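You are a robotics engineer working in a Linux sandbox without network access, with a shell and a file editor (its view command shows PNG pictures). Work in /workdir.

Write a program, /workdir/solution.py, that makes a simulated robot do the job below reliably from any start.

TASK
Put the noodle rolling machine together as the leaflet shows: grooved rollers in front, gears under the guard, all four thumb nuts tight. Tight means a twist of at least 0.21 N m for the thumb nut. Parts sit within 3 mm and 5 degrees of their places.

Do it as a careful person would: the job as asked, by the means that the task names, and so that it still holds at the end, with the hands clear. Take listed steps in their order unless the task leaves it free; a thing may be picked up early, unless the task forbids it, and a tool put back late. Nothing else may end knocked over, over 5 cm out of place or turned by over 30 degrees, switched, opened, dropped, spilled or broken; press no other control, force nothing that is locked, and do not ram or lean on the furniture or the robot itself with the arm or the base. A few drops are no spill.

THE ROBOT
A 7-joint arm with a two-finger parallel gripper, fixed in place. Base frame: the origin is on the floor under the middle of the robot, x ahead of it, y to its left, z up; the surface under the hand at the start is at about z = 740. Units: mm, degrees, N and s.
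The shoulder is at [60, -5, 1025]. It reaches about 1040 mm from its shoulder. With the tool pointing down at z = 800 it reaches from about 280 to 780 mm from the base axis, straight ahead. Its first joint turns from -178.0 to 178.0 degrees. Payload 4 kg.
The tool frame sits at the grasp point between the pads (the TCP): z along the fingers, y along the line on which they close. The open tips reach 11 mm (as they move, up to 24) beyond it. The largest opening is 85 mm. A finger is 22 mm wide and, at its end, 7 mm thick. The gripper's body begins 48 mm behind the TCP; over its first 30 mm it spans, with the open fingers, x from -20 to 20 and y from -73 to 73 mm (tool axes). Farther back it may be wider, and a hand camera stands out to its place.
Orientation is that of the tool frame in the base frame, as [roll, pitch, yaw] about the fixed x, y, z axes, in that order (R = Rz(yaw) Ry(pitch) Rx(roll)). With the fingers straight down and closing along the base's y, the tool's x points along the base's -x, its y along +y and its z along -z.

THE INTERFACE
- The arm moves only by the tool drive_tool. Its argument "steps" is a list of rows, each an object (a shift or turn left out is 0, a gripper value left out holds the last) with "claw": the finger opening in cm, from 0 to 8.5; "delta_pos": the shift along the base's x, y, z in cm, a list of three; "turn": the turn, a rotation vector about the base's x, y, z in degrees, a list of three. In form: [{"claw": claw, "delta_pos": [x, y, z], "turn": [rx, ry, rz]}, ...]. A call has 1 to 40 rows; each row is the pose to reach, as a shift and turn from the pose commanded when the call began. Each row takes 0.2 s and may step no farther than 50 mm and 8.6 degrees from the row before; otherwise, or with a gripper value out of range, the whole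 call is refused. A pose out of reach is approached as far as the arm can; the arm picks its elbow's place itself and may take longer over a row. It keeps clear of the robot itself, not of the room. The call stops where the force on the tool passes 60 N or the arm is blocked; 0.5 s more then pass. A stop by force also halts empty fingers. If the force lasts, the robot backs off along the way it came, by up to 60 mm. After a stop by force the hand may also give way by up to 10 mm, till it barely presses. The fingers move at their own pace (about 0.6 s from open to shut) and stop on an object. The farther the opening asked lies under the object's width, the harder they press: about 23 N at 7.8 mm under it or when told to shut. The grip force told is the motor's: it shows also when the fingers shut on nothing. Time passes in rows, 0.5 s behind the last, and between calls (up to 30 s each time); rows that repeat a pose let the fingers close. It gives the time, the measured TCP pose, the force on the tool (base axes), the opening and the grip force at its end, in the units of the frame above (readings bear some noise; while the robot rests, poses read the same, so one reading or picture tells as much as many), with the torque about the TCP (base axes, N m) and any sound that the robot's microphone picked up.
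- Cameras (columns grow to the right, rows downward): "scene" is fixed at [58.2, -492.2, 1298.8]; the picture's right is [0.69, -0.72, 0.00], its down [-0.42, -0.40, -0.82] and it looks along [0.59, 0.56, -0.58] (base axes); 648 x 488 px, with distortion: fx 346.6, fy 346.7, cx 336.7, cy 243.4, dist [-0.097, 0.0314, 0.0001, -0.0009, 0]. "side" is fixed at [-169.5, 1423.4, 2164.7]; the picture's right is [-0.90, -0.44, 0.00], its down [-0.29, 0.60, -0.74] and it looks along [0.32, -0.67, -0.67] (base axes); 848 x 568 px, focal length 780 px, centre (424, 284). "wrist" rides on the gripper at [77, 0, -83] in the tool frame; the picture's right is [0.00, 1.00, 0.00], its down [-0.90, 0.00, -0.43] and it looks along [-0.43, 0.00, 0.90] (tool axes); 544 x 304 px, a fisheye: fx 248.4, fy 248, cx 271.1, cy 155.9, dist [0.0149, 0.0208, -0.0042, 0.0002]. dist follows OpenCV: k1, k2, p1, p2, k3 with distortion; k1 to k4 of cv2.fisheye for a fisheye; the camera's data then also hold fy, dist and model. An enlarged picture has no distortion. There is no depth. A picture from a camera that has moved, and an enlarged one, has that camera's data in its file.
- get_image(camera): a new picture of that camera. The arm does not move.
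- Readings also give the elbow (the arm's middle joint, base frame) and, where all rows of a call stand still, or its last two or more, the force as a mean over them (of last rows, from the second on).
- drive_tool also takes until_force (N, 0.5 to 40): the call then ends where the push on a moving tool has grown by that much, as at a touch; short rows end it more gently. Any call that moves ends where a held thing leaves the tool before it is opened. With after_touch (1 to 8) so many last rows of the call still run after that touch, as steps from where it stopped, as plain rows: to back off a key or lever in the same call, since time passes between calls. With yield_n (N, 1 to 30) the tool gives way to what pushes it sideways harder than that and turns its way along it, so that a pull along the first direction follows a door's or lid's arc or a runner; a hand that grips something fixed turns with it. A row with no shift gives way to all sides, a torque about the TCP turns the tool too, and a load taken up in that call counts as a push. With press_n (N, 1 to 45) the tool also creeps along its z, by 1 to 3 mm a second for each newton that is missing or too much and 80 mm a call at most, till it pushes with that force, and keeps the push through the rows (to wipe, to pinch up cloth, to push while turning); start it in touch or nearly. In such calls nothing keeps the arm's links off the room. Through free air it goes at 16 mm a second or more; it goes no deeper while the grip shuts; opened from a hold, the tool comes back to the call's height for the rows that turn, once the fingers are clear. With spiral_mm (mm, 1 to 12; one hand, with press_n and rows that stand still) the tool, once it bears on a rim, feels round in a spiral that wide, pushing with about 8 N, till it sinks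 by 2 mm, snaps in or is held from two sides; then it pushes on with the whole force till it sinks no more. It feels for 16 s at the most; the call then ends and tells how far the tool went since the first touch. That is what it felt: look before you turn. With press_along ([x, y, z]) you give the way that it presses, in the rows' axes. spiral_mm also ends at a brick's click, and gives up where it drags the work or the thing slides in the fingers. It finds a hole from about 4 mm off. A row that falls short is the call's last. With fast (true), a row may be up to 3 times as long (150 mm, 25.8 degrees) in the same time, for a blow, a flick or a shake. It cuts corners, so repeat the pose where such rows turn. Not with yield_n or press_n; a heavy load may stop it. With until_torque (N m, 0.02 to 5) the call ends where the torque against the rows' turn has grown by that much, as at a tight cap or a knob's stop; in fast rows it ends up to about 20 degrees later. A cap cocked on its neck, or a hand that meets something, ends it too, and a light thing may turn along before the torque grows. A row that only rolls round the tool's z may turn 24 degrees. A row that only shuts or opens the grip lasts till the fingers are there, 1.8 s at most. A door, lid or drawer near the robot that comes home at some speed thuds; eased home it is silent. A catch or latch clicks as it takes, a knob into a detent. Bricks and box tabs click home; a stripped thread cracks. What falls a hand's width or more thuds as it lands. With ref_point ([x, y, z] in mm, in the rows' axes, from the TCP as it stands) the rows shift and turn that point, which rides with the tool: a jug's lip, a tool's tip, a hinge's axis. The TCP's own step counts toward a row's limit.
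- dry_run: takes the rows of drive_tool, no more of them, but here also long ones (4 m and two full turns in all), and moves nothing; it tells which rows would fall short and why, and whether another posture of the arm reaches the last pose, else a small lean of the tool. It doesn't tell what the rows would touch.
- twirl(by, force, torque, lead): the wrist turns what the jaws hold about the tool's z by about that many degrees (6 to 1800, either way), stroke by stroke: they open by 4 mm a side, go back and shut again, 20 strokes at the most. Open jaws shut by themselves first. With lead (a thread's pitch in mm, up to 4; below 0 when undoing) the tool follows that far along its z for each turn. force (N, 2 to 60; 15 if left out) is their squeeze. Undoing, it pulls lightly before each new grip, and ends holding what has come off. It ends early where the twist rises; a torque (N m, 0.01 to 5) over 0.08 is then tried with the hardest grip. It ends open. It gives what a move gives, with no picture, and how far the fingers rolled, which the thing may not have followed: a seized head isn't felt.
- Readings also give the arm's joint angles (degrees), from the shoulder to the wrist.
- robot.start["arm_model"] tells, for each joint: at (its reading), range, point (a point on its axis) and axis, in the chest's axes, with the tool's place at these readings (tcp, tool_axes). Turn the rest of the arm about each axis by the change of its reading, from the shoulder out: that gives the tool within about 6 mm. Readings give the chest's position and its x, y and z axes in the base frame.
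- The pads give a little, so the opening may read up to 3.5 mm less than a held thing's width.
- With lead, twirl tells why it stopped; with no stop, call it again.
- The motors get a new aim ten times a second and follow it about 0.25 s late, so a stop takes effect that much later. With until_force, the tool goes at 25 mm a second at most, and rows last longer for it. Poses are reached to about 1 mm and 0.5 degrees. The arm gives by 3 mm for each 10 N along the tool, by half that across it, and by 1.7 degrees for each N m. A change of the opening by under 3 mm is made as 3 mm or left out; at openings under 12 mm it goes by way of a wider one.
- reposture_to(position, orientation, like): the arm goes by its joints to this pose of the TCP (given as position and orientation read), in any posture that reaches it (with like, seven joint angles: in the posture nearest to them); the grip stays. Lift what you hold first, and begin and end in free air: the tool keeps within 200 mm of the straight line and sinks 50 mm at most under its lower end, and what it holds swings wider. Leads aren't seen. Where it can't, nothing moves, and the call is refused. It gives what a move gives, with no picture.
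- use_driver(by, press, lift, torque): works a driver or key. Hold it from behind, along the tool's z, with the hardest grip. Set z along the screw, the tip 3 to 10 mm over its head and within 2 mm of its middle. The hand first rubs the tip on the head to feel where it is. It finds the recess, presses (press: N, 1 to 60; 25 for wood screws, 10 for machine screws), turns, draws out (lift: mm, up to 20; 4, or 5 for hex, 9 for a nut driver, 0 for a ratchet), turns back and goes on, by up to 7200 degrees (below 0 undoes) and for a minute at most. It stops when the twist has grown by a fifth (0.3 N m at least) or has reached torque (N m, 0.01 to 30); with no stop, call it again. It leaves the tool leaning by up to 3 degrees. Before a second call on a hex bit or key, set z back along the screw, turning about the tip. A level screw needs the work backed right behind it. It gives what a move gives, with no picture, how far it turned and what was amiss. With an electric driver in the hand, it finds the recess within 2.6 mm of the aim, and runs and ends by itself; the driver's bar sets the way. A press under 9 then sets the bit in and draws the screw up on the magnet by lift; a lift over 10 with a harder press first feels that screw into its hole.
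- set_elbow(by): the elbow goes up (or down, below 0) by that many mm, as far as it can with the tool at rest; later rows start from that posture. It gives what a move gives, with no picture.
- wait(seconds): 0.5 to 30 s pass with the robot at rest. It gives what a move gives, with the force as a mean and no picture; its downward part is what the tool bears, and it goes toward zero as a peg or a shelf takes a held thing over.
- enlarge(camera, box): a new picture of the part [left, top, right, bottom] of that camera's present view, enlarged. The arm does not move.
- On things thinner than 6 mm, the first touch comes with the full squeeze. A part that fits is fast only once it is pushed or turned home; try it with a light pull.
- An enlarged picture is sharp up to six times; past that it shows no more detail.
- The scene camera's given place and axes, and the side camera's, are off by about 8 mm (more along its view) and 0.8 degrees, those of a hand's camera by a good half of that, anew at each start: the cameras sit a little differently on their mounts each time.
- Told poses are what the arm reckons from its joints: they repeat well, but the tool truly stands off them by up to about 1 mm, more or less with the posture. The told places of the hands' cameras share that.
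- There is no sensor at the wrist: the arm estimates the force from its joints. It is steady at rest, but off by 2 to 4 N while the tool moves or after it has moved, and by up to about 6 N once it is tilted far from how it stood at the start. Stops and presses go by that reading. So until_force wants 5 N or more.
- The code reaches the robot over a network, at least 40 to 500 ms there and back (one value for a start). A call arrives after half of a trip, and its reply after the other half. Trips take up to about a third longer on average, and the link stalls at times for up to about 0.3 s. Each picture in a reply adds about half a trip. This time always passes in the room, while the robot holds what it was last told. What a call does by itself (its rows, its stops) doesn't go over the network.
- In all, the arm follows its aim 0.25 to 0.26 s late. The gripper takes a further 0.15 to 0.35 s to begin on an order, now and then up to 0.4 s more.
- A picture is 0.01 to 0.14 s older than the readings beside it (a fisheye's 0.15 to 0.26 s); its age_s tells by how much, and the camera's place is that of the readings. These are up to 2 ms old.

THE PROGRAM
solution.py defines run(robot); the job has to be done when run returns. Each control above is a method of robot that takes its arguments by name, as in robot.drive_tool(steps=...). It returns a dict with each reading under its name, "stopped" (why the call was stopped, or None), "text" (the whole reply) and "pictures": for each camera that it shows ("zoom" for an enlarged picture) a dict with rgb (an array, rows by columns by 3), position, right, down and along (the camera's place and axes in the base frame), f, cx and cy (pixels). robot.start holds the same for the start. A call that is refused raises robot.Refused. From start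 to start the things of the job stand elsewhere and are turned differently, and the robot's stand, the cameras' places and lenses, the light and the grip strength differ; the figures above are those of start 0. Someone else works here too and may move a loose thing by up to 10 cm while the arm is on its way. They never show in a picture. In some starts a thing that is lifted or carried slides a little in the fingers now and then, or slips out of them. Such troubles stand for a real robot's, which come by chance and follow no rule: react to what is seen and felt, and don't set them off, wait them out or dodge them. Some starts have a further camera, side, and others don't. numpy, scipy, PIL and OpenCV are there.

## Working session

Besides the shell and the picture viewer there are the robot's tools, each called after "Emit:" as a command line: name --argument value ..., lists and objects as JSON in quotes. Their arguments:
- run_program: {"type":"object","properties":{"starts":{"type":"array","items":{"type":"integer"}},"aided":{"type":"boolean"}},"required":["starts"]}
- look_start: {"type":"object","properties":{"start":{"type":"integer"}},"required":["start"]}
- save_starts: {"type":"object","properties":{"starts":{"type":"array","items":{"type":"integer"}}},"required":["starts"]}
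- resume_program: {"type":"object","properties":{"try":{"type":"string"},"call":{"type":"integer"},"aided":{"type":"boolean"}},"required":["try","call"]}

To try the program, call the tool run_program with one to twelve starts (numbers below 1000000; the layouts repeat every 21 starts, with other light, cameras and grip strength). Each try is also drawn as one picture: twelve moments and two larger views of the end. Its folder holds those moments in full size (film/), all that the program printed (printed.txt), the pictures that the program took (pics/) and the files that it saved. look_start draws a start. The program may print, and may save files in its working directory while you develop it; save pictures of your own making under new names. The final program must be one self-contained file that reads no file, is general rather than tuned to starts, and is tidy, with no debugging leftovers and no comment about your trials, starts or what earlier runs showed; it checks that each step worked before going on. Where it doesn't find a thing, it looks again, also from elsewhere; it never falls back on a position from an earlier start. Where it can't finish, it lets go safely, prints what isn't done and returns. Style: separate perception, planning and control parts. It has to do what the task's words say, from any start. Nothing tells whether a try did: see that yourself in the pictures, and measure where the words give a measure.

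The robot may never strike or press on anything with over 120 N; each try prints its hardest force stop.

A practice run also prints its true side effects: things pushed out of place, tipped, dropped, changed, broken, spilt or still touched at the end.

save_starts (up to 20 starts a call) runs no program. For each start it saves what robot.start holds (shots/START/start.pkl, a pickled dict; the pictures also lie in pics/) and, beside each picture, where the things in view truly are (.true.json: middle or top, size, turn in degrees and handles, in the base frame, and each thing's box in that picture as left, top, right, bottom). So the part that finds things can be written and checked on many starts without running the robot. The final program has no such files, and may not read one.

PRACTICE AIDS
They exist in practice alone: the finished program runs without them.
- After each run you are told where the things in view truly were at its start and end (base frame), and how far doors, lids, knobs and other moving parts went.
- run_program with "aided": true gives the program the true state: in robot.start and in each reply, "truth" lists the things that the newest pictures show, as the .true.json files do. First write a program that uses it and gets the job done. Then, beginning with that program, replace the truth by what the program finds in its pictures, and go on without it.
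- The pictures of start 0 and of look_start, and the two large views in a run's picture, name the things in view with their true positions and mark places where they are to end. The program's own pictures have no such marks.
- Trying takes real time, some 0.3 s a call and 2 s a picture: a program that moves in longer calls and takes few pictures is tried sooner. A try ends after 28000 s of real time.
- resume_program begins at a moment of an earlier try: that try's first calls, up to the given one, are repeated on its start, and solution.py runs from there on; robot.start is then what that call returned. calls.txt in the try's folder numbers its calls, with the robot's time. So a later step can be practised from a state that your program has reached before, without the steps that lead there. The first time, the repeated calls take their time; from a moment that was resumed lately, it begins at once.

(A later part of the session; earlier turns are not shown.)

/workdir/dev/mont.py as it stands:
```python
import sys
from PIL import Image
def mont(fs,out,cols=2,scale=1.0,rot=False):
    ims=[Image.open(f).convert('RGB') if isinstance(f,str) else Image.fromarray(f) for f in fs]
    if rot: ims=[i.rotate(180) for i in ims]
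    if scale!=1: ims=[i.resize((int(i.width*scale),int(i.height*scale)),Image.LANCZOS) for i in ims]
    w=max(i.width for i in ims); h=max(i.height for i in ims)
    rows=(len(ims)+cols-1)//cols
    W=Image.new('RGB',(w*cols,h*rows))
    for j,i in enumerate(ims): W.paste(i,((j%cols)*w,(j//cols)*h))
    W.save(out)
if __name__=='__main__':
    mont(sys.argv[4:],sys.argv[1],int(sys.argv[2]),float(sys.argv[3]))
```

Emit:
run_program --starts '[44,45,47,48,50,51,58]'

```text
start 44: the program ran to its end; ended at 1808 s after 689 calls; force stops 0; side effects: none; picture: runs/043_start44/film.png
truly, at the start (base frame, mm): side frame middle [677.0, -87.0, 787.0], turned -91.0 degrees; clamp bar middle [450.0, -25.0, 746.0], turned -2.0 degrees; side frame middle [668.0, -142.0, 787.0], turned -92.0 degrees; clamp bar middle [529.0, -106.0, 746.0], turned -155.0 degrees; grooved roller middle [429.0, 464.0, 764.0], turned -87.0 degrees; grooved roller middle [491.0, 467.0, 764.0], turned -87.0 degrees; smooth roller middle [553.0, 470.0, 764.0], turned -87.0 degrees; drive roller middle [614.0, 488.0, 764.0], turned -87.0 degrees; bearing block middle [441.0, -165.0, 751.0], turned -87.0 degrees; bearing block middle [472.0, 134.0, 751.0], turned -20.0 degrees; bearing block middle [772.0, -229.0, 751.0], turned -52.0 degrees; bearing block middle [738.0, 70.0, 751.0], turned -87.0 degrees; gear guard middle [615.0, -295.0, 786.0], turned 109.0 degrees; feed table middle [867.0, 519.0, 771.0], turned 6.0 degrees; hand wheel middle [767.0, 453.0, 754.0], turned -86.0 degrees; thumb nut middle [445.0, -225.0, 747.0], turned -120.0 degrees
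truly, at the end (base frame, mm): side frame middle [600.0, 71.0, 801.0], turned -90.0 degrees; clamp bar middle [601.0, 71.0, 854.0], turned -90.0 degrees; side frame middle [600.0, 229.0, 801.0], turned -90.0 degrees; clamp bar middle [599.0, 229.0, 854.0], turned -90.0 degrees; grooved roller middle [570.0, 146.0, 819.0], turned -90.0 degrees; grooved roller middle [570.0, 146.0, 788.0], turned -90.0 degrees; smooth roller middle [630.0, 146.0, 788.0], turned -90.0 degrees; drive roller middle [631.0, 162.0, 819.0], turned -90.0 degrees; bearing block middle [631.0, 229.0, 836.0], turned -90.0 degrees; bearing block middle [570.0, 229.0, 836.0], turned 91.0 degrees; bearing block middle [570.0, 71.0, 836.0], turned -90.0 degrees; bearing block middle [630.0, 71.0, 836.0], turned -90.0 degrees; gear guard middle [600.0, 40.0, 800.0], turned -90.0 degrees; feed table middle [678.0, 150.0, 785.0], turned 91.0 degrees; hand wheel middle [631.0, 272.0, 819.0], turned -90.0 degrees; thumb nut middle [666.0, 71.0, 868.0], turned -21.0 degrees
Trying again: the grooved roller slipped out of the fingers.
Trying again: the bearing block slipped out of the fingers.
Trying again: the hand wheel isn't where it was.
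Trying again: the hand wheel slipped out of the fingers.
The machine is together.

start 45: the program ran to its end; ended at 1473 s after 624 calls; force stops 0; side effects: none; picture: runs/043_start45/film.png
truly, at the start (base frame, mm): side frame middle [515.0, -100.0, 787.0], turned 55.0 degrees; clamp bar middle [347.0, -250.0, 746.0], turned -175.0 degrees; side frame middle [700.0, -151.0, 787.0], turned -78.0 degrees; clamp bar middle [401.0, 98.0, 746.0], turned 20.0 degrees; grooved roller middle [405.0, 435.0, 764.0], turned -96.0 degrees; grooved roller middle [466.0, 429.0, 764.0], turned -96.0 degrees; smooth roller middle [528.0, 423.0, 764.0], turned -96.0 degrees; drive roller middle [591.0, 432.0, 764.0], turned -96.0 degrees; bearing block middle [512.0, -280.0, 751.0], turned 130.0 degrees; bearing block middle [779.0, -236.0, 751.0], turned 67.0 degrees; bearing block middle [380.0, -34.0, 751.0], turned 122.0 degrees; bearing block middle [562.0, -389.0, 751.0], turned 155.0 degrees; gear guard middle [610.0, -221.0, 786.0], turned -90.0 degrees; feed table middle [806.0, 492.0, 771.0], turned 13.0 degrees; hand wheel middle [395.0, 291.0, 782.0], turned 4.0 degrees; thumb nut middle [398.0, -232.0, 747.0], turned -100.0 degrees
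truly, at the end (base frame, mm): side frame middle [550.0, 229.0, 801.0], turned 90.0 degrees; clamp bar middle [550.0, 229.0, 854.0], turned 90.0 degrees; side frame middle [551.0, 71.0, 801.0], turned -90.0 degrees; clamp bar middle [551.0, 71.0, 854.0], turned 90.0 degrees; grooved roller middle [521.0, 146.0, 819.0], turned -90.0 degrees; grooved roller middle [521.0, 146.0, 788.0], turned -90.0 degrees; smooth roller middle [580.0, 146.0, 788.0], turned -90.0 degrees; drive roller middle [581.0, 162.0, 819.0], turned -90.0 degrees; bearing block middle [520.0, 71.0, 836.0], turned -90.0 degrees; bearing block middle [581.0, 71.0, 836.0], turned 90.0 degrees; bearing block middle [581.0, 229.0, 836.0], turned 90.0 degrees; bearing block middle [520.0, 229.0, 836.0], turned 90.0 degrees; gear guard middle [551.0, 40.0, 800.0], turned -90.0 degrees; feed table middle [627.0, 150.0, 785.0], turned -92.0 degrees; hand wheel middle [581.0, 272.0, 819.0], turned -90.0 degrees; thumb nut middle [484.0, 71.0, 868.0], turned -20.0 degrees
Trying again: the grasp on the bearing block failed.
The machine is together.

start 47: the program ran to its end; ended at 430 s after 147 calls; force stops 0; side effects: none; picture: runs/043_start47/film.png
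truly, at the start (base frame, mm): side frame middle [679.0, -291.0, 787.0], turned -57.0 degrees; clamp bar middle [414.0, -169.0, 746.0], turned 157.0 degrees; side frame middle [459.0, -413.0, 787.0], turned -142.0 degrees; clamp bar middle [290.0, -309.0, 746.0], turned -16.0 degrees; grooved roller middle [646.0, 111.0, 764.0], turned -136.0 degrees; grooved roller middle [688.0, 66.0, 764.0], turned -136.0 degrees; smooth roller middle [731.0, 21.0, 764.0], turned -136.0 degrees; drive roller middle [785.0, -13.0, 764.0], turned -136.0 degrees; bearing block middle [394.0, -651.0, 751.0], turned -95.0 degrees; bearing block middle [486.0, -89.0, 751.0], turned 42.0 degrees; bearing block middle [437.0, -304.0, 751.0], turned -127.0 degrees; bearing block middle [367.0, -341.0, 751.0], turned 23.0 degrees; gear guard middle [437.0, -556.0, 786.0], turned -122.0 degrees; feed table middle [965.0, -164.0, 771.0], turned -40.0 degrees; hand wheel middle [809.0, -127.0, 786.0], turned -127.0 degrees; thumb nut middle [192.0, -382.0, 747.0], turned -155.0 degrees
truly, at the end (base frame, mm): side frame middle [707.0, -331.0, 779.0], turned -50.0 degrees; clamp bar middle [414.0, -169.0, 746.0], turned 157.0 degrees; side frame middle [704.0, -282.0, 824.0], turned -139.0 degrees; clamp bar middle [290.0, -309.0, 746.0], turned -16.0 degrees; grooved roller middle [646.0, 111.0, 764.0], turned -136.0 degrees; grooved roller middle [688.0, 66.0, 764.0], turned -136.0 degrees; smooth roller middle [731.0, 21.0, 764.0], turned -136.0 degrees; drive roller middle [785.0, -13.0, 764.0], turned -136.0 degrees; bearing block middle [394.0, -651.0, 751.0], turned -95.0 degrees; bearing block middle [486.0, -89.0, 751.0], turned 42.0 degrees; bearing block middle [437.0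, -304.0, 751.0], turned -127.0 degrees; bearing block middle [367.0, -341.0, 751.0], turned 23.0 degrees; gear guard middle [437.0, -556.0, 786.0], turned -122.0 degrees; feed table middle [965.0, -164.0, 771.0], turned -40.0 degrees; hand wheel middle [809.0, -127.0, 786.0], turned -127.0 degrees; thumb nut middle [192.0, -382.0, 747.0], turned -155.0 degrees
Trying again: the side frame slipped out of the fingers.
Stopped: a side frame is nowhere to be seen.
Not in place: left frame, right frame, lower front roller, lower rear roller, upper front roller, drive roller, front left block, rear left block, front right block, rear right block, left bar, right bar, front left nut, rear left nut, front right nut, rear right nut, feed table, gear guard, hand wheel.

start 48: the program ran to its end; ended at 1619 s after 698 calls; force stops 0; side effects: none; picture: runs/043_start48/film.png
truly, at the start (base frame, mm): side frame middle [446.0, -495.0, 787.0], turned 102.0 degrees; clamp bar middle [188.0, -317.0, 746.0], turned -46.0 degrees; side frame middle [297.0, -513.0, 787.0], turned -128.0 degrees; clamp bar middle [235.0, -406.0, 746.0], turned -56.0 degrees; grooved roller middle [569.0, 19.0, 764.0], turned -137.0 degrees; grooved roller middle [611.0, -27.0, 764.0], turned -137.0 degrees; smooth roller middle [653.0, -73.0, 764.0], turned -137.0 degrees; drive roller middle [706.0, -108.0, 764.0], turned -137.0 degrees; bearing block middle [18.0, -518.0, 751.0], turned -15.0 degrees; bearing block middle [145.0, -571.0, 751.0], turned 70.0 degrees; bearing block middle [328.0, -238.0, 751.0], turned -105.0 degrees; bearing block middle [218.0, -593.0, 751.0], turned 3.0 degrees; gear guard middle [402.0, -691.0, 786.0], turned 121.0 degrees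; feed table middle [897.0, -236.0, 771.0], turned 38.0 degrees; hand wheel middle [766.0, -219.0, 786.0], turned -135.0 degrees; thumb nut middle [129.0, -431.0, 747.0], turned -116.0 degrees
truly, at the end (base frame, mm): side frame middle [439.0, -339.0, 801.0], turned 45.0 degrees; clamp bar middle [439.0, -339.0, 854.0], turned -135.0 degrees; side frame middle [551.0, -227.0, 801.0], turned -135.0 degrees; clamp bar middle [551.0, -227.0, 854.0], turned -135.0 degrees; grooved roller middle [471.0, -265.0, 819.0], turned -135.0 degrees; grooved roller middle [471.0, -265.0, 788.0], turned -135.0 degrees; smooth roller middle [514.0, -307.0, 788.0], turned -135.0 degrees; drive roller middle [524.0, -297.0, 819.0], turned -135.0 degrees; bearing block middle [572.0, -249.0, 836.0], turned 45.0 degrees; bearing block middle [529.0, -206.0, 836.0], turned 45.0 degrees; bearing block middle [461.0, -360.0, 836.0], turned 45.0 degrees; bearing block middle [418.0, -317.0, 836.0], turned 45.0 degrees; gear guard middle [418.0, -360.0, 800.0], turned -135.0 degrees; feed table middle [549.0, -337.0, 785.0], turned -135.0 degrees; hand wheel middle [603.0, -219.0, 819.0], turned -135.0 degrees; thumb nut middle [486.0, -385.0, 868.0], turned -62.0 degrees
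Trying again: the bearing block slipped out of the fingers.
Trying again: the hand wheel slipped out of the fingers.
Trying again: the hand wheel has slid far in the fingers.
Trying again: the hand wheel lies otherwise than it seemed.
Trying again: the hand wheel lies otherwise than it seemed.
The machine is together.

start 50: the program ran to its end; ended at 1579 s after 686 calls; force stops 0; side effects: none; picture: runs/043_start50/film.png
truly, at the start (base frame, mm): side frame middle [545.0, 346.0, 787.0], turned 55.0 degrees; clamp bar middle [286.0, 357.0, 746.0], turned 81.0 degrees; side frame middle [741.0, 202.0, 787.0], turned -85.0 degrees; clamp bar middle [398.0, 273.0, 746.0], turned 139.0 degrees; grooved roller middle [36.0, 596.0, 764.0], turned -46.0 degrees; grooved roller middle [80.0, 640.0, 764.0], turned -46.0 degrees; smooth roller middle [125.0, 683.0, 764.0], turned -46.0 degrees; drive roller middle [158.0, 737.0, 764.0], turned -46.0 degrees; bearing block middle [499.0, 195.0, 751.0], turned 105.0 degrees; bearing block middle [568.0, 423.0, 751.0], turned 40.0 degrees; bearing block middle [655.0, 391.0, 751.0], turned -118.0 degrees; bearing block middle [674.0, 20.0, 751.0], turned 6.0 degrees; gear guard middle [769.0, 382.0, 786.0], turned 113.0 degrees; feed table middle [235.0, 844.0, 771.0], turned 26.0 degrees; hand wheel middle [277.0, 630.0, 782.0], turned 47.0 degrees; thumb nut middle [508.0, 133.0, 747.0], turned -49.0 degrees
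truly, at the end (base frame, mm): side frame middle [297.0, 551.0, 801.0], turned 135.0 degrees; clamp bar middle [409.0, 438.0, 854.0], turned 135.0 degrees; side frame middle [409.0, 439.0, 801.0], turned -45.0 degrees; clamp bar middle [297.0, 551.0, 854.0], turned 135.0 degrees; grooved roller middle [334.0, 472.0, 788.0], turned -45.0 degrees; grooved roller middle [334.0, 471.0, 819.0], turned -45.0 degrees; smooth roller middle [378.0, 513.0, 788.0], turned -45.0 degrees; drive roller middle [367.0, 524.0, 820.0], turned -45.0 degrees; bearing block middle [276.0, 529.0, 836.0], turned 135.0 degrees; bearing block middle [388.0, 417.0, 836.0], turned 135.0 degrees; bearing block middle [431.0, 460.0, 836.0], turned -45.0 degrees; bearing block middle [319.0, 572.0, 836.0], turned 135.0 degrees; gear guard middle [431.0, 417.0, 800.0], turned -45.0 degrees; feed table middle [408.0, 549.0, 785.0], turned -45.0 degrees; hand wheel middle [288.0, 603.0, 819.0], turned -45.0 degrees; thumb nut middle [251.0, 504.0, 868.0], turned 101.0 degrees
Trying again: the gear guard doesn't go in.
The machine is together.

start 51: the program ran to its end; ended at 1725 s after 660 calls; force stops 0; side effects: none; picture: runs/043_start51/film.png
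truly, at the start (base frame, mm): side frame middle [652.0, 240.0, 787.0], turned -45.0 degrees; clamp bar middle [389.0, 184.0, 746.0], turned 83.0 degrees; side frame middle [685.0, 190.0, 787.0], turned -42.0 degrees; clamp bar middle [502.0, 110.0, 746.0], turned 114.0 degrees; grooved roller middle [121.0, 423.0, 764.0], turned -37.0 degrees; grooved roller middle [159.0, 473.0, 764.0], turned -37.0 degrees; smooth roller middle [197.0, 522.0, 764.0], turned -37.0 degrees; drive roller middle [222.0, 581.0, 764.0], turned -37.0 degrees; bearing block middle [419.0, 531.0, 751.0], turned -22.0 degrees; bearing block middle [796.0, 74.0, 751.0], turned -154.0 degrees; bearing block middle [644.0, -138.0, 751.0], turned -58.0 degrees; bearing block middle [564.0, 404.0, 751.0], turned -163.0 degrees; gear guard middle [681.0, 91.0, 786.0], turned -51.0 degrees; feed table middle [256.0, 689.0, 771.0], turned -41.0 degrees; hand wheel middle [475.0, 815.0, 782.0], turned -65.0 degrees; thumb nut middle [541.0, 39.0, 747.0], turned -31.0 degrees
truly, at the end (base frame, mm): side frame middle [480.0, 298.0, 801.0], turned -45.0 degrees; clamp bar middle [479.0, 297.0, 854.0], turned 135.0 degrees; side frame middle [369.0, 409.0, 801.0], turned -45.0 degrees; clamp bar middle [368.0, 410.0, 854.0], turned 135.0 degrees; grooved roller middle [407.0, 330.0, 819.0], turned -45.0 degrees; grooved roller middle [405.0, 330.0, 788.0], turned -45.0 degrees; smooth roller middle [449.0, 372.0, 788.0], turned -45.0 degrees; drive roller middle [438.0, 382.0, 819.0], turned -45.0 degrees; bearing block middle [348.0, 387.0, 836.0], turned -45.0 degrees; bearing block middle [501.0, 319.0, 836.0], turned 135.0 degrees; bearing block middle [390.0, 430.0, 836.0], turned -45.0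 degrees; bearing block middle [458.0, 276.0, 836.0], turned -46.0 degrees; gear guard middle [502.0, 275.0, 800.0], turned -45.0 degrees; feed table middle [479.0, 408.0, 785.0], turned 135.0 degrees; hand wheel middle [360.0, 461.0, 819.0], turned -45.0 degrees; thumb nut middle [415.0, 456.0, 868.0], turned 104.0 degrees
Trying again: the grasp on the bearing block failed.
The machine is together.

start 58: the program ran to its end; ended at 1696 s after 690 calls; force stops 0; side effects: none; picture: runs/043_start58/film.png
truly, at the start (base frame, mm): side frame middle [612.0, 270.0, 787.0], turned -73.0 degrees; clamp bar middle [372.0, 266.0, 746.0], turned -137.0 degrees; side frame middle [592.0, 474.0, 787.0], turned 48.0 degrees; clamp bar middle [537.0, 163.0, 746.0], turned 33.0 degrees; grooved roller middle [111.0, 520.0, 764.0], turned -51.0 degrees; grooved roller middle [159.0, 559.0, 764.0], turned -51.0 degrees; smooth roller middle [207.0, 598.0, 764.0], turned -51.0 degrees; drive roller middle [245.0, 650.0, 764.0], turned -51.0 degrees; bearing block middle [809.0, 58.0, 751.0], turned 61.0 degrees; bearing block middle [479.0, 112.0, 751.0], turned 124.0 degrees; bearing block middle [547.0, 7.0, 751.0], turned -131.0 degrees; bearing block middle [717.0, 6.0, 751.0], turned 68.0 degrees; gear guard middle [753.0, 165.0, 786.0], turned 104.0 degrees; feed table middle [299.0, 812.0, 771.0], turned 157.0 degrees; hand wheel middle [325.0, 487.0, 782.0], turned 131.0 degrees; thumb nut middle [522.0, 69.0, 747.0], turned -75.0 degrees
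truly, at the end (base frame, mm): side frame middle [368.0, 480.0, 801.0], turned -45.0 degrees; clamp bar middle [480.0, 369.0, 854.0], turned -45.0 degrees; side frame middle [480.0, 368.0, 801.0], turned 135.0 degrees; clamp bar middle [368.0, 481.0, 854.0], turned 135.0 degrees; grooved roller middle [405.0, 401.0, 788.0], turned -45.0 degrees; grooved roller middle [406.0, 400.0, 819.0], turned -45.0 degrees; smooth roller middle [448.0, 443.0, 788.0], turned -45.0 degrees; drive roller middle [438.0, 454.0, 819.0], turned -45.0 degrees; bearing block middle [502.0, 390.0, 836.0], turned 135.0 degrees; bearing block middle [458.0, 347.0, 836.0], turned 135.0 degrees; bearing block middle [390.0, 502.0, 836.0], turned -45.0 degrees; bearing block middle [347.0, 460.0, 836.0], turned 135.0 degrees; gear guard middle [501.0, 346.0, 800.0], turned -45.0 degrees; feed table middle [479.0, 478.0, 785.0], turned -45.0 degrees; hand wheel middle [359.0, 533.0, 819.0], turned -45.0 degrees; thumb nut middle [527.0, 415.0, 868.0], turned 65.0 degrees
Trying again: the hand wheel isn't where it was.
Trying again: the feed table has slid far in the fingers.
Trying again: the feed table isn't where it was.
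The machine is together.
```

```bash
cd /workdir; ls runs/043_start47 runs/043_start47/pics | head -100; cat dev/offl.py; cat dev/tl.py
```

```text
runs/043_start47:
calls.txt
film
film.png
pics
printed.txt
solution.py

runs/043_start47/pics:
000_scene.json
000_scene.png
000_side.json
000_side.png
000_wrist.json
000_wrist.png
007_zoom.json
007_zoom.png
009_zoom.json
009_zoom.png
012_zoom.json
012_zoom.png
014_zoom.json
014_zoom.png
018_zoom.json
018_zoom.png
022_zoom.json
022_zoom.png
025_zoom.json
025_zoom.png
029_zoom.json
029_zoom.png
033_zoom.json
033_zoom.png
036_zoom.json
036_zoom.png
039_zoom.json
039_zoom.png
041_zoom.json
041_zoom.png
044_zoom.json
044_zoom.png
046_zoom.json
046_zoom.png
049_zoom.json
049_zoom.png
051_zoom.json
051_zoom.png
055_zoom.json
055_zoom.png
064_zoom.json
064_zoom.png
067_zoom.json
067_zoom.png
069_zoom.json
069_zoom.png
073_zoom.json
073_zoom.png
075_zoom.json
075_zoom.png
079_zoom.json
079_zoom.png
081_zoom.json
081_zoom.png
085_zoom.json
085_zoom.png
088_zoom.json
088_zoom.png
091_zoom.json
091_zoom.png
094_zoom.json
094_zoom.png
098_zoom.json
098_zoom.png
100_zoom.json
100_zoom.png
104_zoom.json
104_zoom.png
106_zoom.json
106_zoom.png
110_zoom.json
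110_zoom.png
113_zoom.json
113_zoom.png
116_zoom.json
116_zoom.png
119_zoom.json
119_zoom.png
123_zoom.json
123_zoom.png
125_zoom.json
125_zoom.png
128_zoom.json
128_zoom.png
132_zoom.json
132_zoom.png
136_zoom.json
136_zoom.png
139_zoom.json
139_zoom.png
141_zoom.json
from lib import *
from PIL import Image
def note(*a): print(*a)
class Run:
    def __init__(s,R):
        s.R='/workdir/runs/'+R; s.nums=sorted(int(os.path.basename(f).split('_')[0]) for f in glob.glob(s.R+'/pics/*_zoom.png'))
        s.corr=np.eye(4); s.gain=1.0
        s.mount=frame((77,0,-83),(0,1,0),unit((-0.9,0,-0.43)),unit((-0.43,0,0.9)))
    def pic(s,name):
        p=json.load(open(f'{s.R}/pics/{name}.json')); p['rgb']=np.array(Image.open(f'{s.R}/pics/{name}.png').convert('RGB')); return p
    def view(s,n,opening=85):
        p=s.pic('%03d_zoom'%n); cam=camera_pose(p)
        return View(p['rgb'],p['f'],(p['cx'],p['cy']),cam@s.corr,[(hand_shape(opening),cam@inverse(s.mount))],s.gain)
    def scene(s):
        f=s.R+'/offl.pkl'
        if not os.path.exists(f):
            m=find_base(fixed_view(s.pic('000_scene')))
            views=[s.view(n) for n in s.nums[:8]]; s.gain=bench_gain(views,m)
            for v in views: v.gain=s.gain
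            for spread in (10,4):
                m,c=calibrate(views,m,spread); s.corr=s.corr@c
                for v in views: v.pose=v.pose@c
            sc=Scene(m); views=[s.view(n) for n in s.nums[8:16]]; sc.chart(views); sc.find_flat(views,(sc.bench,*sc.limits),False,0.45)
            pickle.dump((s.corr,s.gain,m,sc.limits,sc.leaflet,[(p.kind.name,p.pose) for p in sc.parts],[(p.kind.name,p.pose) for p in sc.holders]),open(f,'wb'))
        s.corr,s.gain,m,lim,leaf,parts,holders=pickle.load(open(f,'rb')); K={k.name:k for k in PARTS+[RACK,STAND]}
        sc=Scene(m); sc.limits,sc.leaflet,sc.unseen=lim,leaf,[]; sc.parts=[Thing(K[n],p) for n,p in parts]; sc.holders=[Thing(K[n],p) for n,p in holders]
        return sc
import glob,json,os,sys
import numpy as np
R='/workdir/runs/'+sys.argv[1]
fs=sorted(glob.glob(R+'/pics/*_zoom.json'),key=lambda f:int(os.path.basename(f).split('_')[0]))
calls=[l.split() for l in open(R+'/calls.txt') if 'enlarge' in l]
for f,c in list(zip(fs,calls))[int(sys.argv[2]):]:
    j=json.load(open(f))
    if j['f']<1500: print(os.path.basename(f)[:-10],c[0],c[1],*np.round(j['position']).astype(int),'f%d'%j['f'],end=' | ')
```

View /workdir/runs/043_start47/film.png

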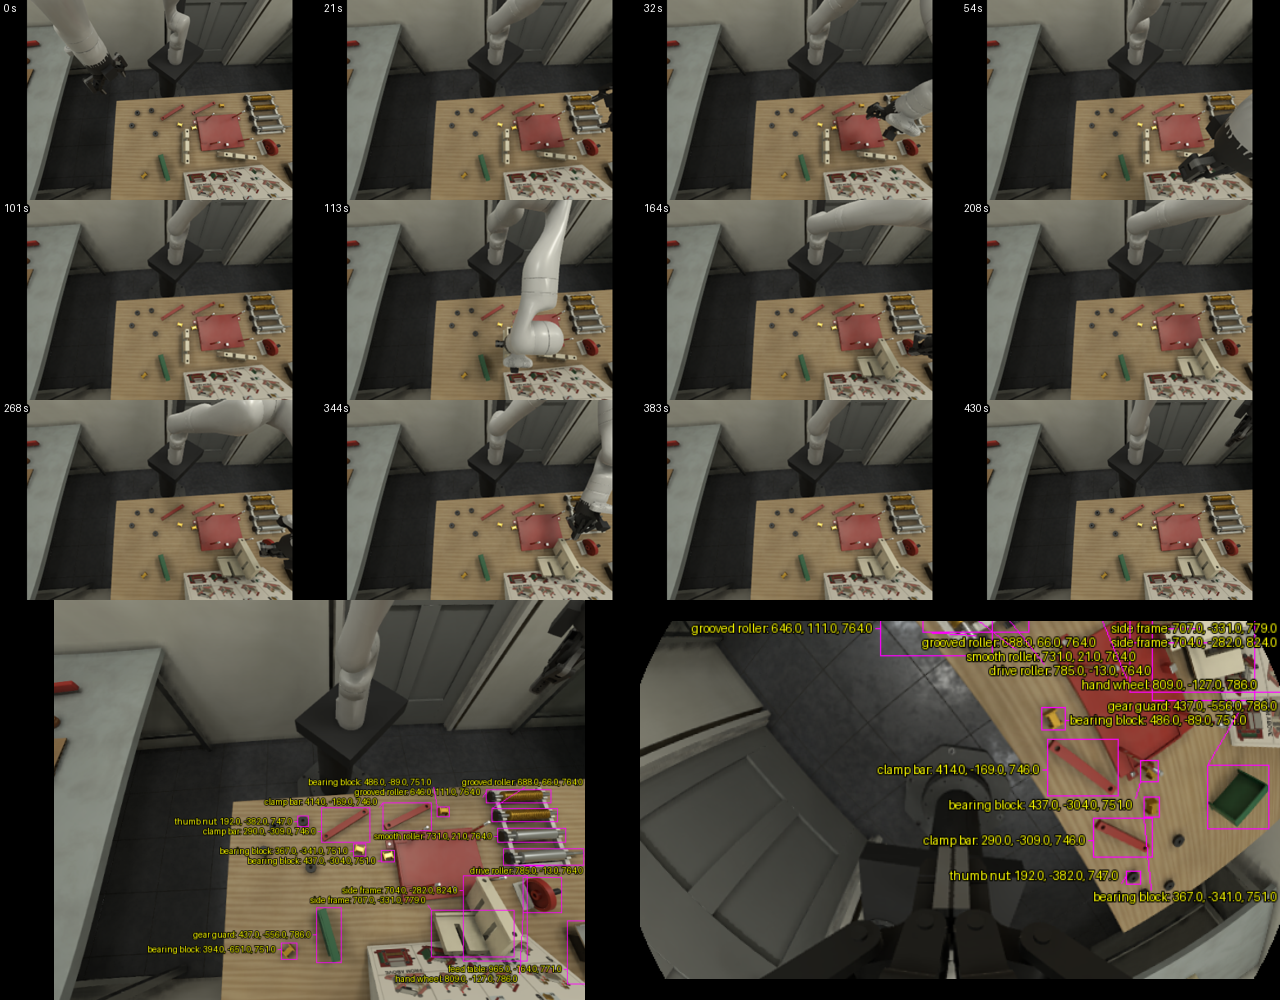

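```bash
cd /workdir/dev; python tl.py 043_start47 16; echo; sed -n 50,70p ../runs/043_start47/calls.txt; cd ../runs/043_start47/pics; python /workdir/dev/mont.py /tmp/m.png 3 0.6 055_zoom.png 064_zoom.png 067_zoom.png 069_zoom.png 073_zoom.png 079_zoom.png 085_zoom.png 088_zoom.png 091_zoom.png
```

```text
055 44 105.5 506 -474 986 f487 | 064 51 118.5 676 -212 1093 f612 | 067 53 121.2 656 -275 1069 f608 | 069 55 126.1 707 -69 1070 f611 | 073 58 131.9 650 -252 1114 f448 | 075 60 136.7 690 -87 1114 f449 | 079 63 164.7 684 -322 1125 f448 | 081 65 169.5 702 -271 1126 f452 | 085 68 189.7 814 -211 1112 f448 | 088 71 194.5 777 -306 1113 f449 | 091 73 208.5 717 -181 1114 f448 | 094 76 214.8 737 -11 1114 f449 | 098 79 240.8 473 -390 1114 f451 | 100 81 245.6 566 -246 1114 f449 | 104 84 255.8 565 -342 1074 f623 | 106 86 261.3 718 -328 1101 f625 | 110 89 267.9 629 -206 1074 f627 | 113 92 277.4 623 -205 1072 f624 | 116 94 305.8 667 -456 1125 f448 | 119 97 310.8 644 -482 1125 f451 | 123 100 325.3 554 -358 1052 f628 | 125 102 330.7 732 -341 1093 f629 | 128 105 337.4 633 -196 1053 f622 | 132 108 346.1 637 -217 1063 f624 | 136 111 361.9 182 -495 1285 f469 | 139 114 365.8 367 -605 1278 f465 | 141 116 368.7 585 -446 1284 f468 | 143 118 371.5 458 -294 1280 f468 | 145 120 374.5 593 -26 1287 f468 | 147 122 377.4 743 -236 1278 f467 | 149 124 380.2 815 -41 1234 f467 | 152 126 383.2 712 161 1279 f468 | 155 129 394.4 168 -448 1287 f468 | 158 132 398.4 289 -612 1267 f468 | 161 135 402.2 527 -460 1278 f467 | 164 137 405.2 378 -239 1286 f465 | 166 139 408.4 592 -29 1287 f470 | 168 141 411.4 692 -294 1268 f468 | 170 143 414.2 800 -178 1212 f467 | 172 145 417.4 734 118 1278 f469 | 
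50 118.4 s drive_tool
51 118.5 s enlarge
52 121.1 s drive_tool
53 121.2 s enlarge
54 126.0 s drive_tool
55 126.1 s enlarge
56 130.9 s drive_tool
57 131.8 s set_elbow
58 131.9 s enlarge
59 136.6 s drive_tool
60 136.7 s enlarge
61 163.8 s drive_tool
62 164.6 s set_elbow
63 164.7 s enlarge
64 169.4 s drive_tool
65 169.5 s enlarge
66 188.2 s drive_tool
67 189.6 s set_elbow
68 189.7 s enlarge
69 192.9 s drive_tool
70 194.4 s set_elbow
```

View /tmp/m.png

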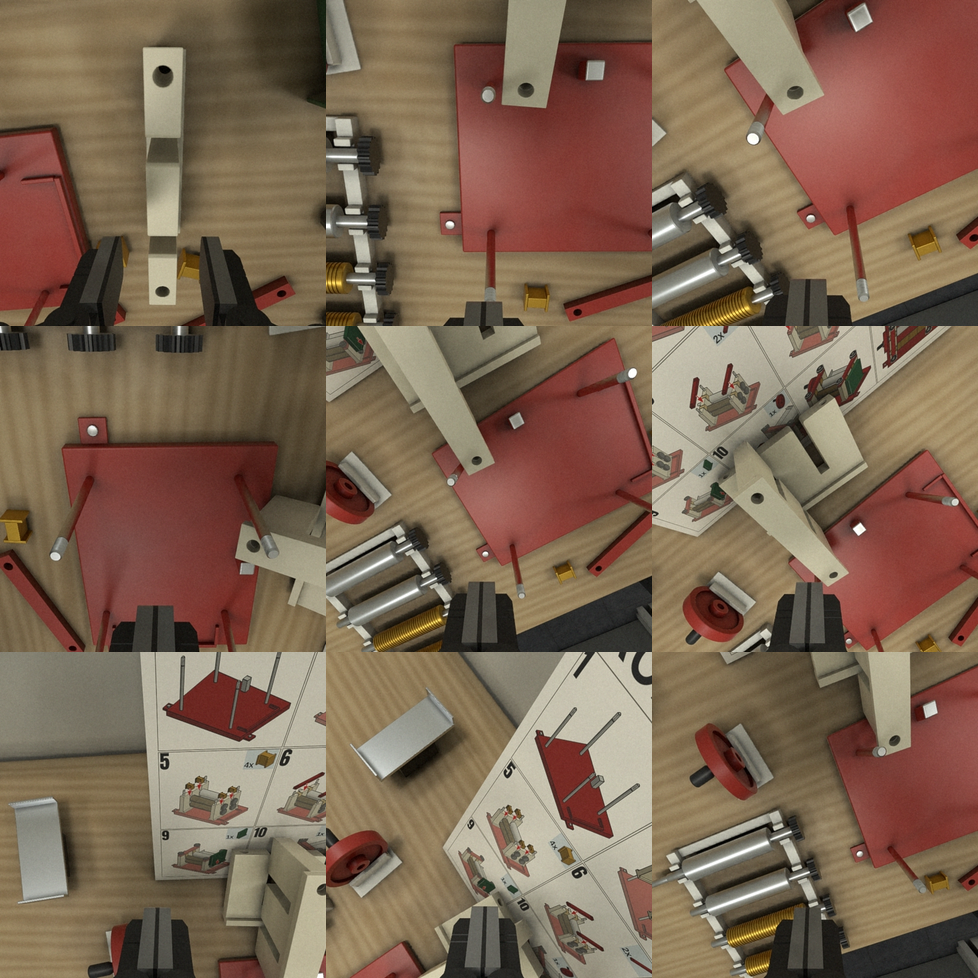

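```bash
cd /workdir; cat src/f_grasps.py | sed -n '1,146p;195,460p'
```

```text
# ======================================================================================
# Planning: grasps, seats and moves
# ======================================================================================

@dataclass(eq=False)
class Grasp:
    """The tool's pose in a part's frame, and the part's width between the pads.

    With a skew, the hand comes turned so far about the vertical, and the shutting fingers swing the part after it.
    """
    tool: np.ndarray
    width: float
    cost: float
    skew: float = 0.0

    def on(self, pose):
        """The tool's pose for taking a part that lies at a pose."""
        tool = pose @ self.tool
        if self.skew:
            pivot = shift(*apply(tool, (tip_reach(self.width) - 8) * Z))
            tool = pivot @ turn(Z, self.skew) @ inverse(pivot) @ tool
        return tool


def first_of(items, count):
    return list(itertools.islice(items, count))


def both_ways(*angles):
    return (0,) + tuple(sign * angle for angle in angles for sign in SIGNS)


ALL_ROUND = tuple(range(-165, 181, 15))
GOOD_ENOUGH = 6.0  # the cost up to which a part goes straight into its seat


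def pinches(point, closing, width, depths, tilts=(0,), approach=-Z, asides=(0,), cost=0.0, frames=(np.eye(4),)):
    """Grasps about a point, tilted about the closing line.

    The finger tips reach beyond the point by one of the depths and stand off it by one of the asides; the first is best.
    """
    grasps = []
    for (rank, depth), aside, tilt, sign in itertools.product(enumerate(depths), asides, tilts, SIGNS):
        y, z = sign * closing, turn(closing, tilt)[:3, :3] @ approach
        tool = frame(point + (depth - tip_reach(width)) * z + aside * np.cross(y, z), np.cross(y, z), y, z)
        grasps += [Grasp(base @ tool, width, cost + 0.25 * rank + abs(aside) / 30) for base in frames]
    return grasps


def wheel_grasps():
    rolls = [turn(X, roll) for roll in ALL_ROUND]
    rim = pinches((0, 0, 36), X, 16, (6, 10), both_ways(20), frames=rolls)
    hub = pinches((9, 0, 0), Y, 24, (0,), both_ways(20, 40, 60), -X, (0, -11, 11), 2.0, rolls[:12])
    handle = pinches((-22, 0, 26), Y, 13.8, (8, 3), both_ways(30, 60), X, cost=2.0,
                     frames=[shift(z=26) @ roll @ shift(z=-26) for roll in rolls[:12:2]])
    return rim + hub + handle


def feed_table_grasps():
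    ends = [np.eye(4), turn(Z, 180)]
    middle = pinches((0, 0, 48), Y, 53, (4.5, 10), ALL_ROUND)
    for grasp in middle:  # seen end on, the table can't be measured in the fingers
        grasp.cost += 2.0 * (apply(grasp.tool, CAMERA_PLACE)[2] < 80)
    return (middle
            + pinches((50, 0, 50), Y, 53, (12,), ALL_ROUND, cost=2.5, frames=ends)
            + pinches((0, 0, 15), X, 60, (8, 3), ALL_ROUND, cost=2.0)
            + pinches((58.8, 0, 58), X, 2.6, (6, 3, 0), both_ways(15, 30, 45), cost=5.0, frames=ends))


def bar_grasps():
    grasps = (pinches((0, 0, 6), X, 17.8, (3.8, 1), both_ways(15) + (165, 180, 195), asides=(0, -12, 12))
              + pinches((0, 0, 6), Z, 12, (-3.2,), (0, 180), X, cost=1.0))
    for y, tilt in itertools.product(both_ways(25, 50), both_ways(15, 30, 45)):  # for a bar that leans on something
        depth, cost = (4.5 - 11 * abs(math.sin(math.radians(tilt)))) / math.cos(math.radians(tilt)), 6.0 + abs(y) / 25
        grasps += pinches((0, y, 6), X, 17.8, (depth,), (tilt, tilt + 180), cost=cost)
        grasps += pinches((0, y, 6), Z, 12, (depth,), (tilt, tilt + 180), X, cost=cost)
    return grasps


def guard_grasps():
    top = pinches((-5.1, 0, 90), X, 18.8, (8, 18), both_ways(10, 20, 35, 50))
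    sides = [pinches((-7, s * 54, 60), Y, 4, (5, 1), ALL_ROUND, cost=3.0) for s in SIGNS]
    foot = [pinches((6 + 11 * abs(math.sin(math.radians(tilt))), 0, 2), Z, 3.9, (0,), (tilt,), -X, cost=5.0)
            for tilt in both_ways(15, 30, 45)]
    return sum(sides + foot, top)


ROLLS = [turn(X, roll) for roll in both_ways(12, 24)]
ROLLER_GRASPS = pinches((4, 0, 0), Y, 32, (8,), both_ways(12, 24), asides=(0, -25, 25), frames=ROLLS)
GRASPS = {
    FRAME: pinches((0, 0, 82), X, 18, (23, 16, 6), both_ways(10, 20, 35))
    + pinches((0, 0, 80), Y, 46.4, (-4, -8), ALL_ROUND, cost=3.0),
    BLOCK: pinches((0, 0, 11), X, 24.8, (4, 0), ALL_ROUND, asides=(0, -4, 4))
    + pinches((0, 0, 11), Y, 22, (4, 1), ALL_ROUND, asides=(0, -4, 4), cost=1.0),
    NUT: pinches((0, 0, 9.5), X, 29, (6.5, 3), ALL_ROUND, asides=both_ways(5, 9), frames=[turn(Z, yaw) for yaw in range(0, 180, 15)]),
    BAR: bar_grasps(), GUARD: guard_grasps(), FEED_TABLE: feed_table_grasps(), WHEEL: wheel_grasps(),
    GROOVED: ROLLER_GRASPS, SMOOTH: ROLLER_GRASPS, DRIVE: ROLLER_GRASPS}


def twins(shape):
    """The turns about its middle that leave a block or a bar looking the same."""
    return [shift(*shape.middle) @ spin @ shift(*-shape.middle) for spin in (np.eye(4), turn(Z, 180), turn(X, 180), turn(Y, 180))]


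@functools.lru_cache(maxsize=None)
def set_down_poses(kind, rank):
    """The poses, each with a cost, from which a part that is let go comes to lie in the rests of a rank."""
    shape, rests = kind.shape, kind.rests[rank]
    if kind is WHEEL:
        return [((rest[2, 2] + 1) * (rank == 0), rest) for rest in rests]
    if kind in (BLOCK, BAR):
        rests = [rest @ twin for rest in rests for twin in twins(shape)]
    if kind is NUT and rank == 1:
        rests = [rest @ turn(Z, yaw) for rest in rests for yaw in ALL_ROUND]
    tilts = {BAR: [(Y, 48), (Y, -48)], BLOCK: [(axis, 20) for axis in (X, -X, Y, -Y)],
             NUT: [(heading(yaw), 25) for yaw in ALL_ROUND] * (rank == 0)}.get(kind, [])
    return ([(0.0, resting(shape, rest)) for rest in rests]
            + [(1.0, resting(shape, turn(*tilt) @ rest)) for rest in rests for tilt in tilts])


@dataclass(eq=False)
class Seat:
    """A part's place in the machine's frame, and how the part gets there.

    The part may sit there with any of the turns. The hand brings it to let_go from that place, after a travel
    along the way from where it enters, and presses so much further. The guide is the seat of the part that it goes on.
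    """
    name: str
    kind: Kind
    pose: np.ndarray
    travel: float
    turns: list
    way: np.ndarray = dataclasses.field(default_factory=lambda: -Z)
    let_go: np.ndarray = dataclasses.field(default_factory=lambda: np.eye(4))
    guide: "Seat" = None
    press: float = 2.5
    part: Thing = None
    detours: int = 0

    def nominal(self, machine, pose):
        """The allowed pose that is nearest to a given one, in the machine's frame."""
        return min((self.pose @ spin for spin in self.turns), key=lambda place: gap(machine @ place, pose)[1])


    return pose, agreement(shape, pose, views, others)


def settled(kind, pose, bench):
    """The pose in which a part comes to rest when it is let go just so; its given pose if that isn't on the bench."""
    if kind not in (BLOCK, BAR, NUT):
        return pose
    up = max(np.vstack([np.eye(3), -np.eye(3)]), key=lambda axis: axis @ (pose[2, :3] / np.ptp(kind.shape.wire, axis=0)))
    if kind is NUT and not up[2]:
        up = unit(pose[2, :3] * [1, 1, 0])
    up = pose[:3, :3] @ up
    tilt = turn(unit(np.cross(up, Z)), angle_between(up, Z)) @ moved(pose, -place_of(pose))
    return moved(resting(kind.shape, tilt), np.r_[apply(pose, kind.shape.middle)[:2], bench[2, 3]])


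def run_out(kind, pose):
    """The poses that a part may pass once it is set down: the wheel rolls on until its handle hangs lowest."""
    if kind is not WHEEL or abs(pose[2, 0]) > 0.3:
        return []
    angle = math.atan2(pose[2, 1], -pose[2, 2])
    return [moved(pose @ turn(X, math.degrees(roll)), 42 * roll * np.cross(pose[:3, 0], Z))
            for roll in spanning(-0.15 * angle, 1.15 * angle, 0.6)]


def lean_of(tool):
    return math.degrees(math.acos(max(-1.0, min(1.0, -tool[2, 2]))))


def awkwardness(tool, lean_weight):
    """What a tool pose costs; infinite if it is out of reach."""
    strain = Posture(tool).strain() if lean_of(tool) < 78 else 1.0
    return np.inf if strain >= 1.0 else 2.0 * strain ** 2 + lean_weight * lean_of(tool)


def way_up(part, tool, opening, obstacles):
    """The direction in which to lift a part: straight up, unless something hangs over it."""
    def room(way):
        steps = [distance * way for distance in (8, 16, 28)]
        return min(hand_room([moved(tool, step) for step in steps], opening, obstacles),
                   *(clearance(part.kind.shape, moved(part.pose, step), obstacles, 0.0) + 1.5 for step in steps))

    slanted = [unit(Z + slope * heading(side)) for slope in (0.6, 1.5) for side in range(0, 360, 45)]
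    return Z if room(Z) > 0 else max([Z] + slanted, key=room)


def above_bench(tool, opening, height):
    """Whether the hand keeps off a bench of some height."""
    lowest = [(shape.sketch @ tool[2, :3]).min() + tool[2, 3] - height for shape in (hand_shape(round(opening)), WRIST)]
    return lowest[0] > 1.0 and lowest[1] > 9.0


def hand_room(poses, opening, obstacles, leeway=0.0):
    """The least room, up to 6 mm, that the fingers keep at these poses, with some leeway; the wrist and the arm need more."""
    room = open_room(poses, WRIST.wire, obstacles, 14.0) - 8.0
    for pose in poses:
        room = clearance(hand_shape(round(min(opening, 85))), pose, obstacles, room - leeway) + leeway if room > 0 else room
    return room


class Planner:
    """Chooses moves for one part. Some loose parts may be ignored as obstacles, and some points shunned as places."""

    def __init__(self, scene, part, ignored=(), skews=(0,), shunned=()):
        self.scene, self.part, self.ignored, self.skews, self.shunned = scene, part, ignored, skews, shunned
        self.obstacles = scene.obstacles(part, *ignored)
        self.loose = [other.body for other in scene.loose() if other is not part and other not in ignored]

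    def taking(self, pose, grasp):
        """The cost of tightness and the finger opening for taking the part where it lies at a pose."""
        tool, shape, best = grasp.on(pose), self.part.kind.shape, (np.inf, None)
        poses = [tool @ shift(z=-back) for back in (0, 15, 35, 60)]
        if grasp.skew:
            before, after = (clearance(shape, at, self.obstacles, 0.0) for at in (pose, tool @ inverse(grasp.tool)))
            if after < before - 8:
                return best
        if all(Posture(near).strain() < 1.05 for near in (poses[-1], moved(tool, 40 * Z))):
            for margin in (14, 9, 6, 3.5):
                opening = min(grasp.width + margin + 0.7 * abs(grasp.skew), 85)
                if hand_room(poses[:2], opening, [(shape, pose)]) > 0.8:
                    room = hand_room(poses, opening, self.obstacles)
                    cost = (14 - margin) / 10 + 3 * rise(room, 5, 1) if room > 1.0 else np.inf
                    best = min(best, (cost, opening), key=lambda item: item[0])
                    if room > 5:
                        break
        return best

    def seating(self, goal, grasp, seat):
        """The cost of tightness for leaving the part in its seat."""
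        way = self.scene.machine[:3, :3] @ seat.way
        poses = [moved(goal, -back * way) for back in np.linspace(0, seat.travel + 15, 5)]
        tools = [pose @ grasp.tool for pose in poses]
        if Posture(tools[-1]).strain() > 1.0 or min(clearance(self.part.kind.shape, pose, self.loose, 3) for pose in poses) < 3:
            return np.inf
        if hand_room(tools, grasp.width + 8, self.loose) < 3:
            return np.inf
        leeway = 3.8 * (self.part.kind is FEED_TABLE)  # the fingers taper where they pass the roller
        room = hand_room(tools, grasp.width + 2, self.obstacles, leeway)
        return rise(room, 4, 0) if room > 0 else np.inf

    def grasps(self, pose):
        """The grasps that the arm reaches on the part at a pose, with their costs, cheapest first."""
        grasps = [dataclasses.replace(grasp, skew=skew, cost=grasp.cost + abs(skew) / 8)
                  for grasp in GRASPS[self.part.kind] for skew in self.skews
                  if lean_of(pose @ grasp.tool) < 78 and (skew == 0 or abs((pose @ grasp.tool)[2, 1]) < 0.2)]
        rated = [(grasp.cost + awkwardness(grasp.on(pose), 0.05), grasp) for grasp in grasps
                 if above_bench(pose @ grasp.tool, grasp.width, self.scene.bench[2, 3])]
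        return sorted((item for item in rated if item[0] < np.inf), key=lambda item: item[0])

    def to_seat(self, pose, seat):
        """The best move of the part from a pose straight into its seat, and its cost."""
        goals = [self.scene.machine @ seat.pose @ seat.let_go @ spin for spin in seat.turns]
        best = (np.inf, None)
        for cost, grasp in self.grasps(pose):
            if cost >= best[0]:
                break
            ends = [(awkwardness(goal @ grasp.tool, 0.06), goal) for goal in goals]
            ends = sorted((end for end in ends if cost + end[0] < best[0]), key=lambda end: end[0])[:3]
            tightness, opening = self.taking(pose, grasp) if ends else (np.inf, None)
            for more, goal in ends:
                total = cost + tightness + more
                total += self.seating(goal, grasp, seat) if total < best[0] else np.inf
                if total < best[0]:
                    best = (total, Move(self.part, grasp, opening, goal, seat))
        return best

    def free_places(self):
        """Points on the bench for the part; the first have room, are in easy reach, near to it and far from the edges."""
        scene, shape = self.scene, self.part.kind.shape
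        edge = shape.radius * np.array([0.7, -0.7]) + [25, -25]
        spots = grid(scene.bench, *(scene.limits + edge), 30)
        machine_room = (block_of_room((-110, 130), (-160, 190), (-20, 200)), scene.machine)
        room = np.min([other.distance(apply(inverse(there), spots[:, None] + np.outer([5, 20, 70], Z)).reshape(-1, 3))
                       .reshape(-1, 3).min(1) for other, there in self.obstacles + [machine_room]], axis=0)
        reach = np.linalg.norm((spots - SHOULDER)[:, :2], axis=1)
        cost = (np.abs(reach - 520) + 0.25 * np.linalg.norm(spots - self.part.middle, axis=1)
                + 4 * np.maximum(shape.radius + 45 - room, 0) + 2 * np.maximum(170 - scene.inland(spots), 0)
                + sum(4 * np.maximum(shape.radius + 200 - np.linalg.norm(spots - point, axis=1), 0) for point in self.shunned))
        places = []
        for spot in spots[np.argsort(cost)][np.sort(cost) < 850]:
            if all(np.linalg.norm(spot - place) > 70 for place in places):
                places.append(spot)
        return places[:18]

    def layings(self, grasp, rank):
        """The poses, each with a cost, in which a grasp can lay the part into the rests of a rank."""
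        tools = ((cost, rest, rest @ grasp.tool) for cost, rest in set_down_poses(self.part.kind, rank))
        return [(cost + 0.03 * lean_of(tool), rest) for cost, rest, tool in tools
                if lean_of(tool) < 78 and above_bench(tool, grasp.width + 6, 0.0)]

    def turnings(self, pose, rank):
        """The ways, cheapest first, to take the part and lay it in the rests of a rank: (cost, grasp, opening, rest)."""
        ways = [(cost + more, grasp, rest) for cost, grasp in self.grasps(pose) for more, rest in self.layings(grasp, rank)]
        taking = functools.cache(lambda grasp: self.taking(pose, grasp))
        for cost, grasp, rest in sorted(ways, key=lambda way: way[0]):
            tightness, opening = taking(grasp)
            if opening is not None:
                yield cost + tightness, grasp, opening, rest

    def has_room(self, move):
        """Whether the part and the hand have room where a move ends, and the part wherever it may roll from there."""
        kind = self.part.kind
        return (clearance(kind.shape, move.goal, self.obstacles, 20) >= 20
                and hand_room([move.goal @ move.grasp.tool], move.grasp.width + 10, self.obstacles) > 5
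                and all(self.scene.inland(place_of(pose)) > 60 and clearance(kind.shape, pose, self.obstacles, 8) >= 8
                        for pose in run_out(kind, move.goal)))

    def set_downs(self, turnings):
        """Some moves of the part to free places, by the first few of the turnings that give any."""
        places, turnings, found = self.free_places(), iter(turnings), []
        for few in (first_of(turnings, 8) for _ in range(8)):
            for place in itertools.takewhile(lambda _: len(found) < 30, places):
                moves = [(cost, Move(self.part, grasp, opening, moved(turn(Z, yaw) @ rest, place)))
                         for cost, grasp, opening, rest in few for yaw in range(0, 360, 30)]
                moves, here = [(cost + awkwardness(move.goal @ move.grasp.tool, 0.0), move) for cost, move in moves], []
                for cost, move in sorted(moves, key=lambda item: item[0])[:40]:
                    if cost < np.inf and len(here) < 6 and all(gap(move.goal, old.goal)[1] > 25 for old in here) and self.has_room(move):
                        here.append(move)
                found += here
            if found:
                break
        return found

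    def to_bench(self, seat):
        """A move of the part to a free place, where it lies as well as can be.

        Best is a pose from which it goes into its seat, next one from which it can be turned further.
        """
        later = Planner(self.scene, self.part, self.ignored)
        for rank in range(len(self.part.kind.rests) if self.part.perched else self.part.kind.rank(self.part.pose) + 1):
            best = (np.inf, None)
            for move in self.set_downs(self.turnings(self.part.pose, rank)):
                cost = later.to_seat(move.goal, seat)[0]
                if cost < GOOD_ENOUGH:
                    return move
                if rank:
                    cost = min([cost + 20] + [way[0] for better in range(rank) for way in first_of(later.turnings(move.goal, better), 8)])
                best = min(best, (min(cost, 100), move), key=lambda item: item[0])
            if best[1]:
                return best[1]
        return None

    def lay_down(self, grasp):
        """A move of the part, which is held with a grasp, back to where it lay or else to a free place."""
        part, back = self.part, Move(self.part, grasp, grasp.width, self.part.pose)
        tool = part.pose @ grasp.tool
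        if (not part.perched and awkwardness(tool, 0.0) < np.inf and above_bench(tool, grasp.width, self.scene.bench[2, 3] - 1)
                and hand_room([tool], grasp.width + 4, self.obstacles) > 0):
            return back
        turnings = ([(cost, grasp, grasp.width, rest) for cost, rest in self.layings(grasp, rank)] for rank in range(len(part.kind.rests)))
        return next(itertools.chain.from_iterable(map(self.set_downs, turnings)), back)


def plan_rescue(scene, seats):
    """A move, to a free place, of a part that the growing machine would shut in; None if there is no such part."""
    for part in scene.loose():
        own = [k for k, seat in enumerate(seats) if seat.kind is part.kind and seat.part is None]
        if own and np.linalg.norm(part.middle - place_of(scene.machine)) < 260:
            later = Planner(scene, part, scene.loose())
            later.obstacles += [(seat.kind.shape, scene.machine @ seat.pose) for seat in seats[:own[-1]] if seat.part is None]
            if not any(later.taking(part.pose, grasp)[0] < 2.5 for _, grasp in later.grasps(part.pose)):
                move = Planner(scene, part).to_bench(seats[own[0]])
                if move:
                    return move
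    return None


def hindrances(scene, part, seat, most):
    """The loose parts without which a part would go into its seat at less than some cost; none if that doesn't help."""
    def helps(ignored):
        return Planner(scene, part, ignored).to_seat(part.pose, seat)[0] < most

    ends = np.array([part.middle, place_of(scene.machine @ seat.pose)])
    near = sorted((other for other in scene.loose() if other is not part),
                  key=lambda other: np.linalg.norm(other.middle - ends, axis=1).min())[:5]
    if not helps(near):
        return []
    for other in near[::-1]:
        if helps([rest for rest in near if rest is not other]):
            near.remove(other)
    return near


def plan_move(scene, seat, seats):
    """The next move toward filling a seat: of a part into it, or of a part or what hinders it to a free place."""
    parts = scene.loose(seat.kind)
    cost, move = min((Planner(scene, part).to_seat(part.pose, seat) for part in parts), key=lambda item: item[0])
    if cost < GOOD_ENOUGH + max(seat.detours - 3, 0):
        return move
    seat.detours += 1
    hindered = [(part, hindrances(scene, part, seat, min(cost - 1, GOOD_ENOUGH))) for part in parts]
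    for part, others in sorted(hindered, key=lambda item: len(item[1])):
        for other in others:
            its_seat = next(later for later in seats if later.kind is other.kind and later.part is None)
            clearing = Planner(scene, other, shunned=[part.middle]).to_bench(its_seat)
            if clearing:
                return clearing
    planners = (Planner(scene, part, skews=skews) for skews in ((0,), both_ways(15, 30, 42)) for part in parts)
    detour = next(filter(None, (planner.to_bench(seat) for planner in planners)), None)
    if detour and move and seat.kind.rank(detour.goal) == 0:
        return detour if Planner(scene, detour.part).to_seat(detour.goal, seat)[0] < cost - 0.5 else move
    return detour or move
```

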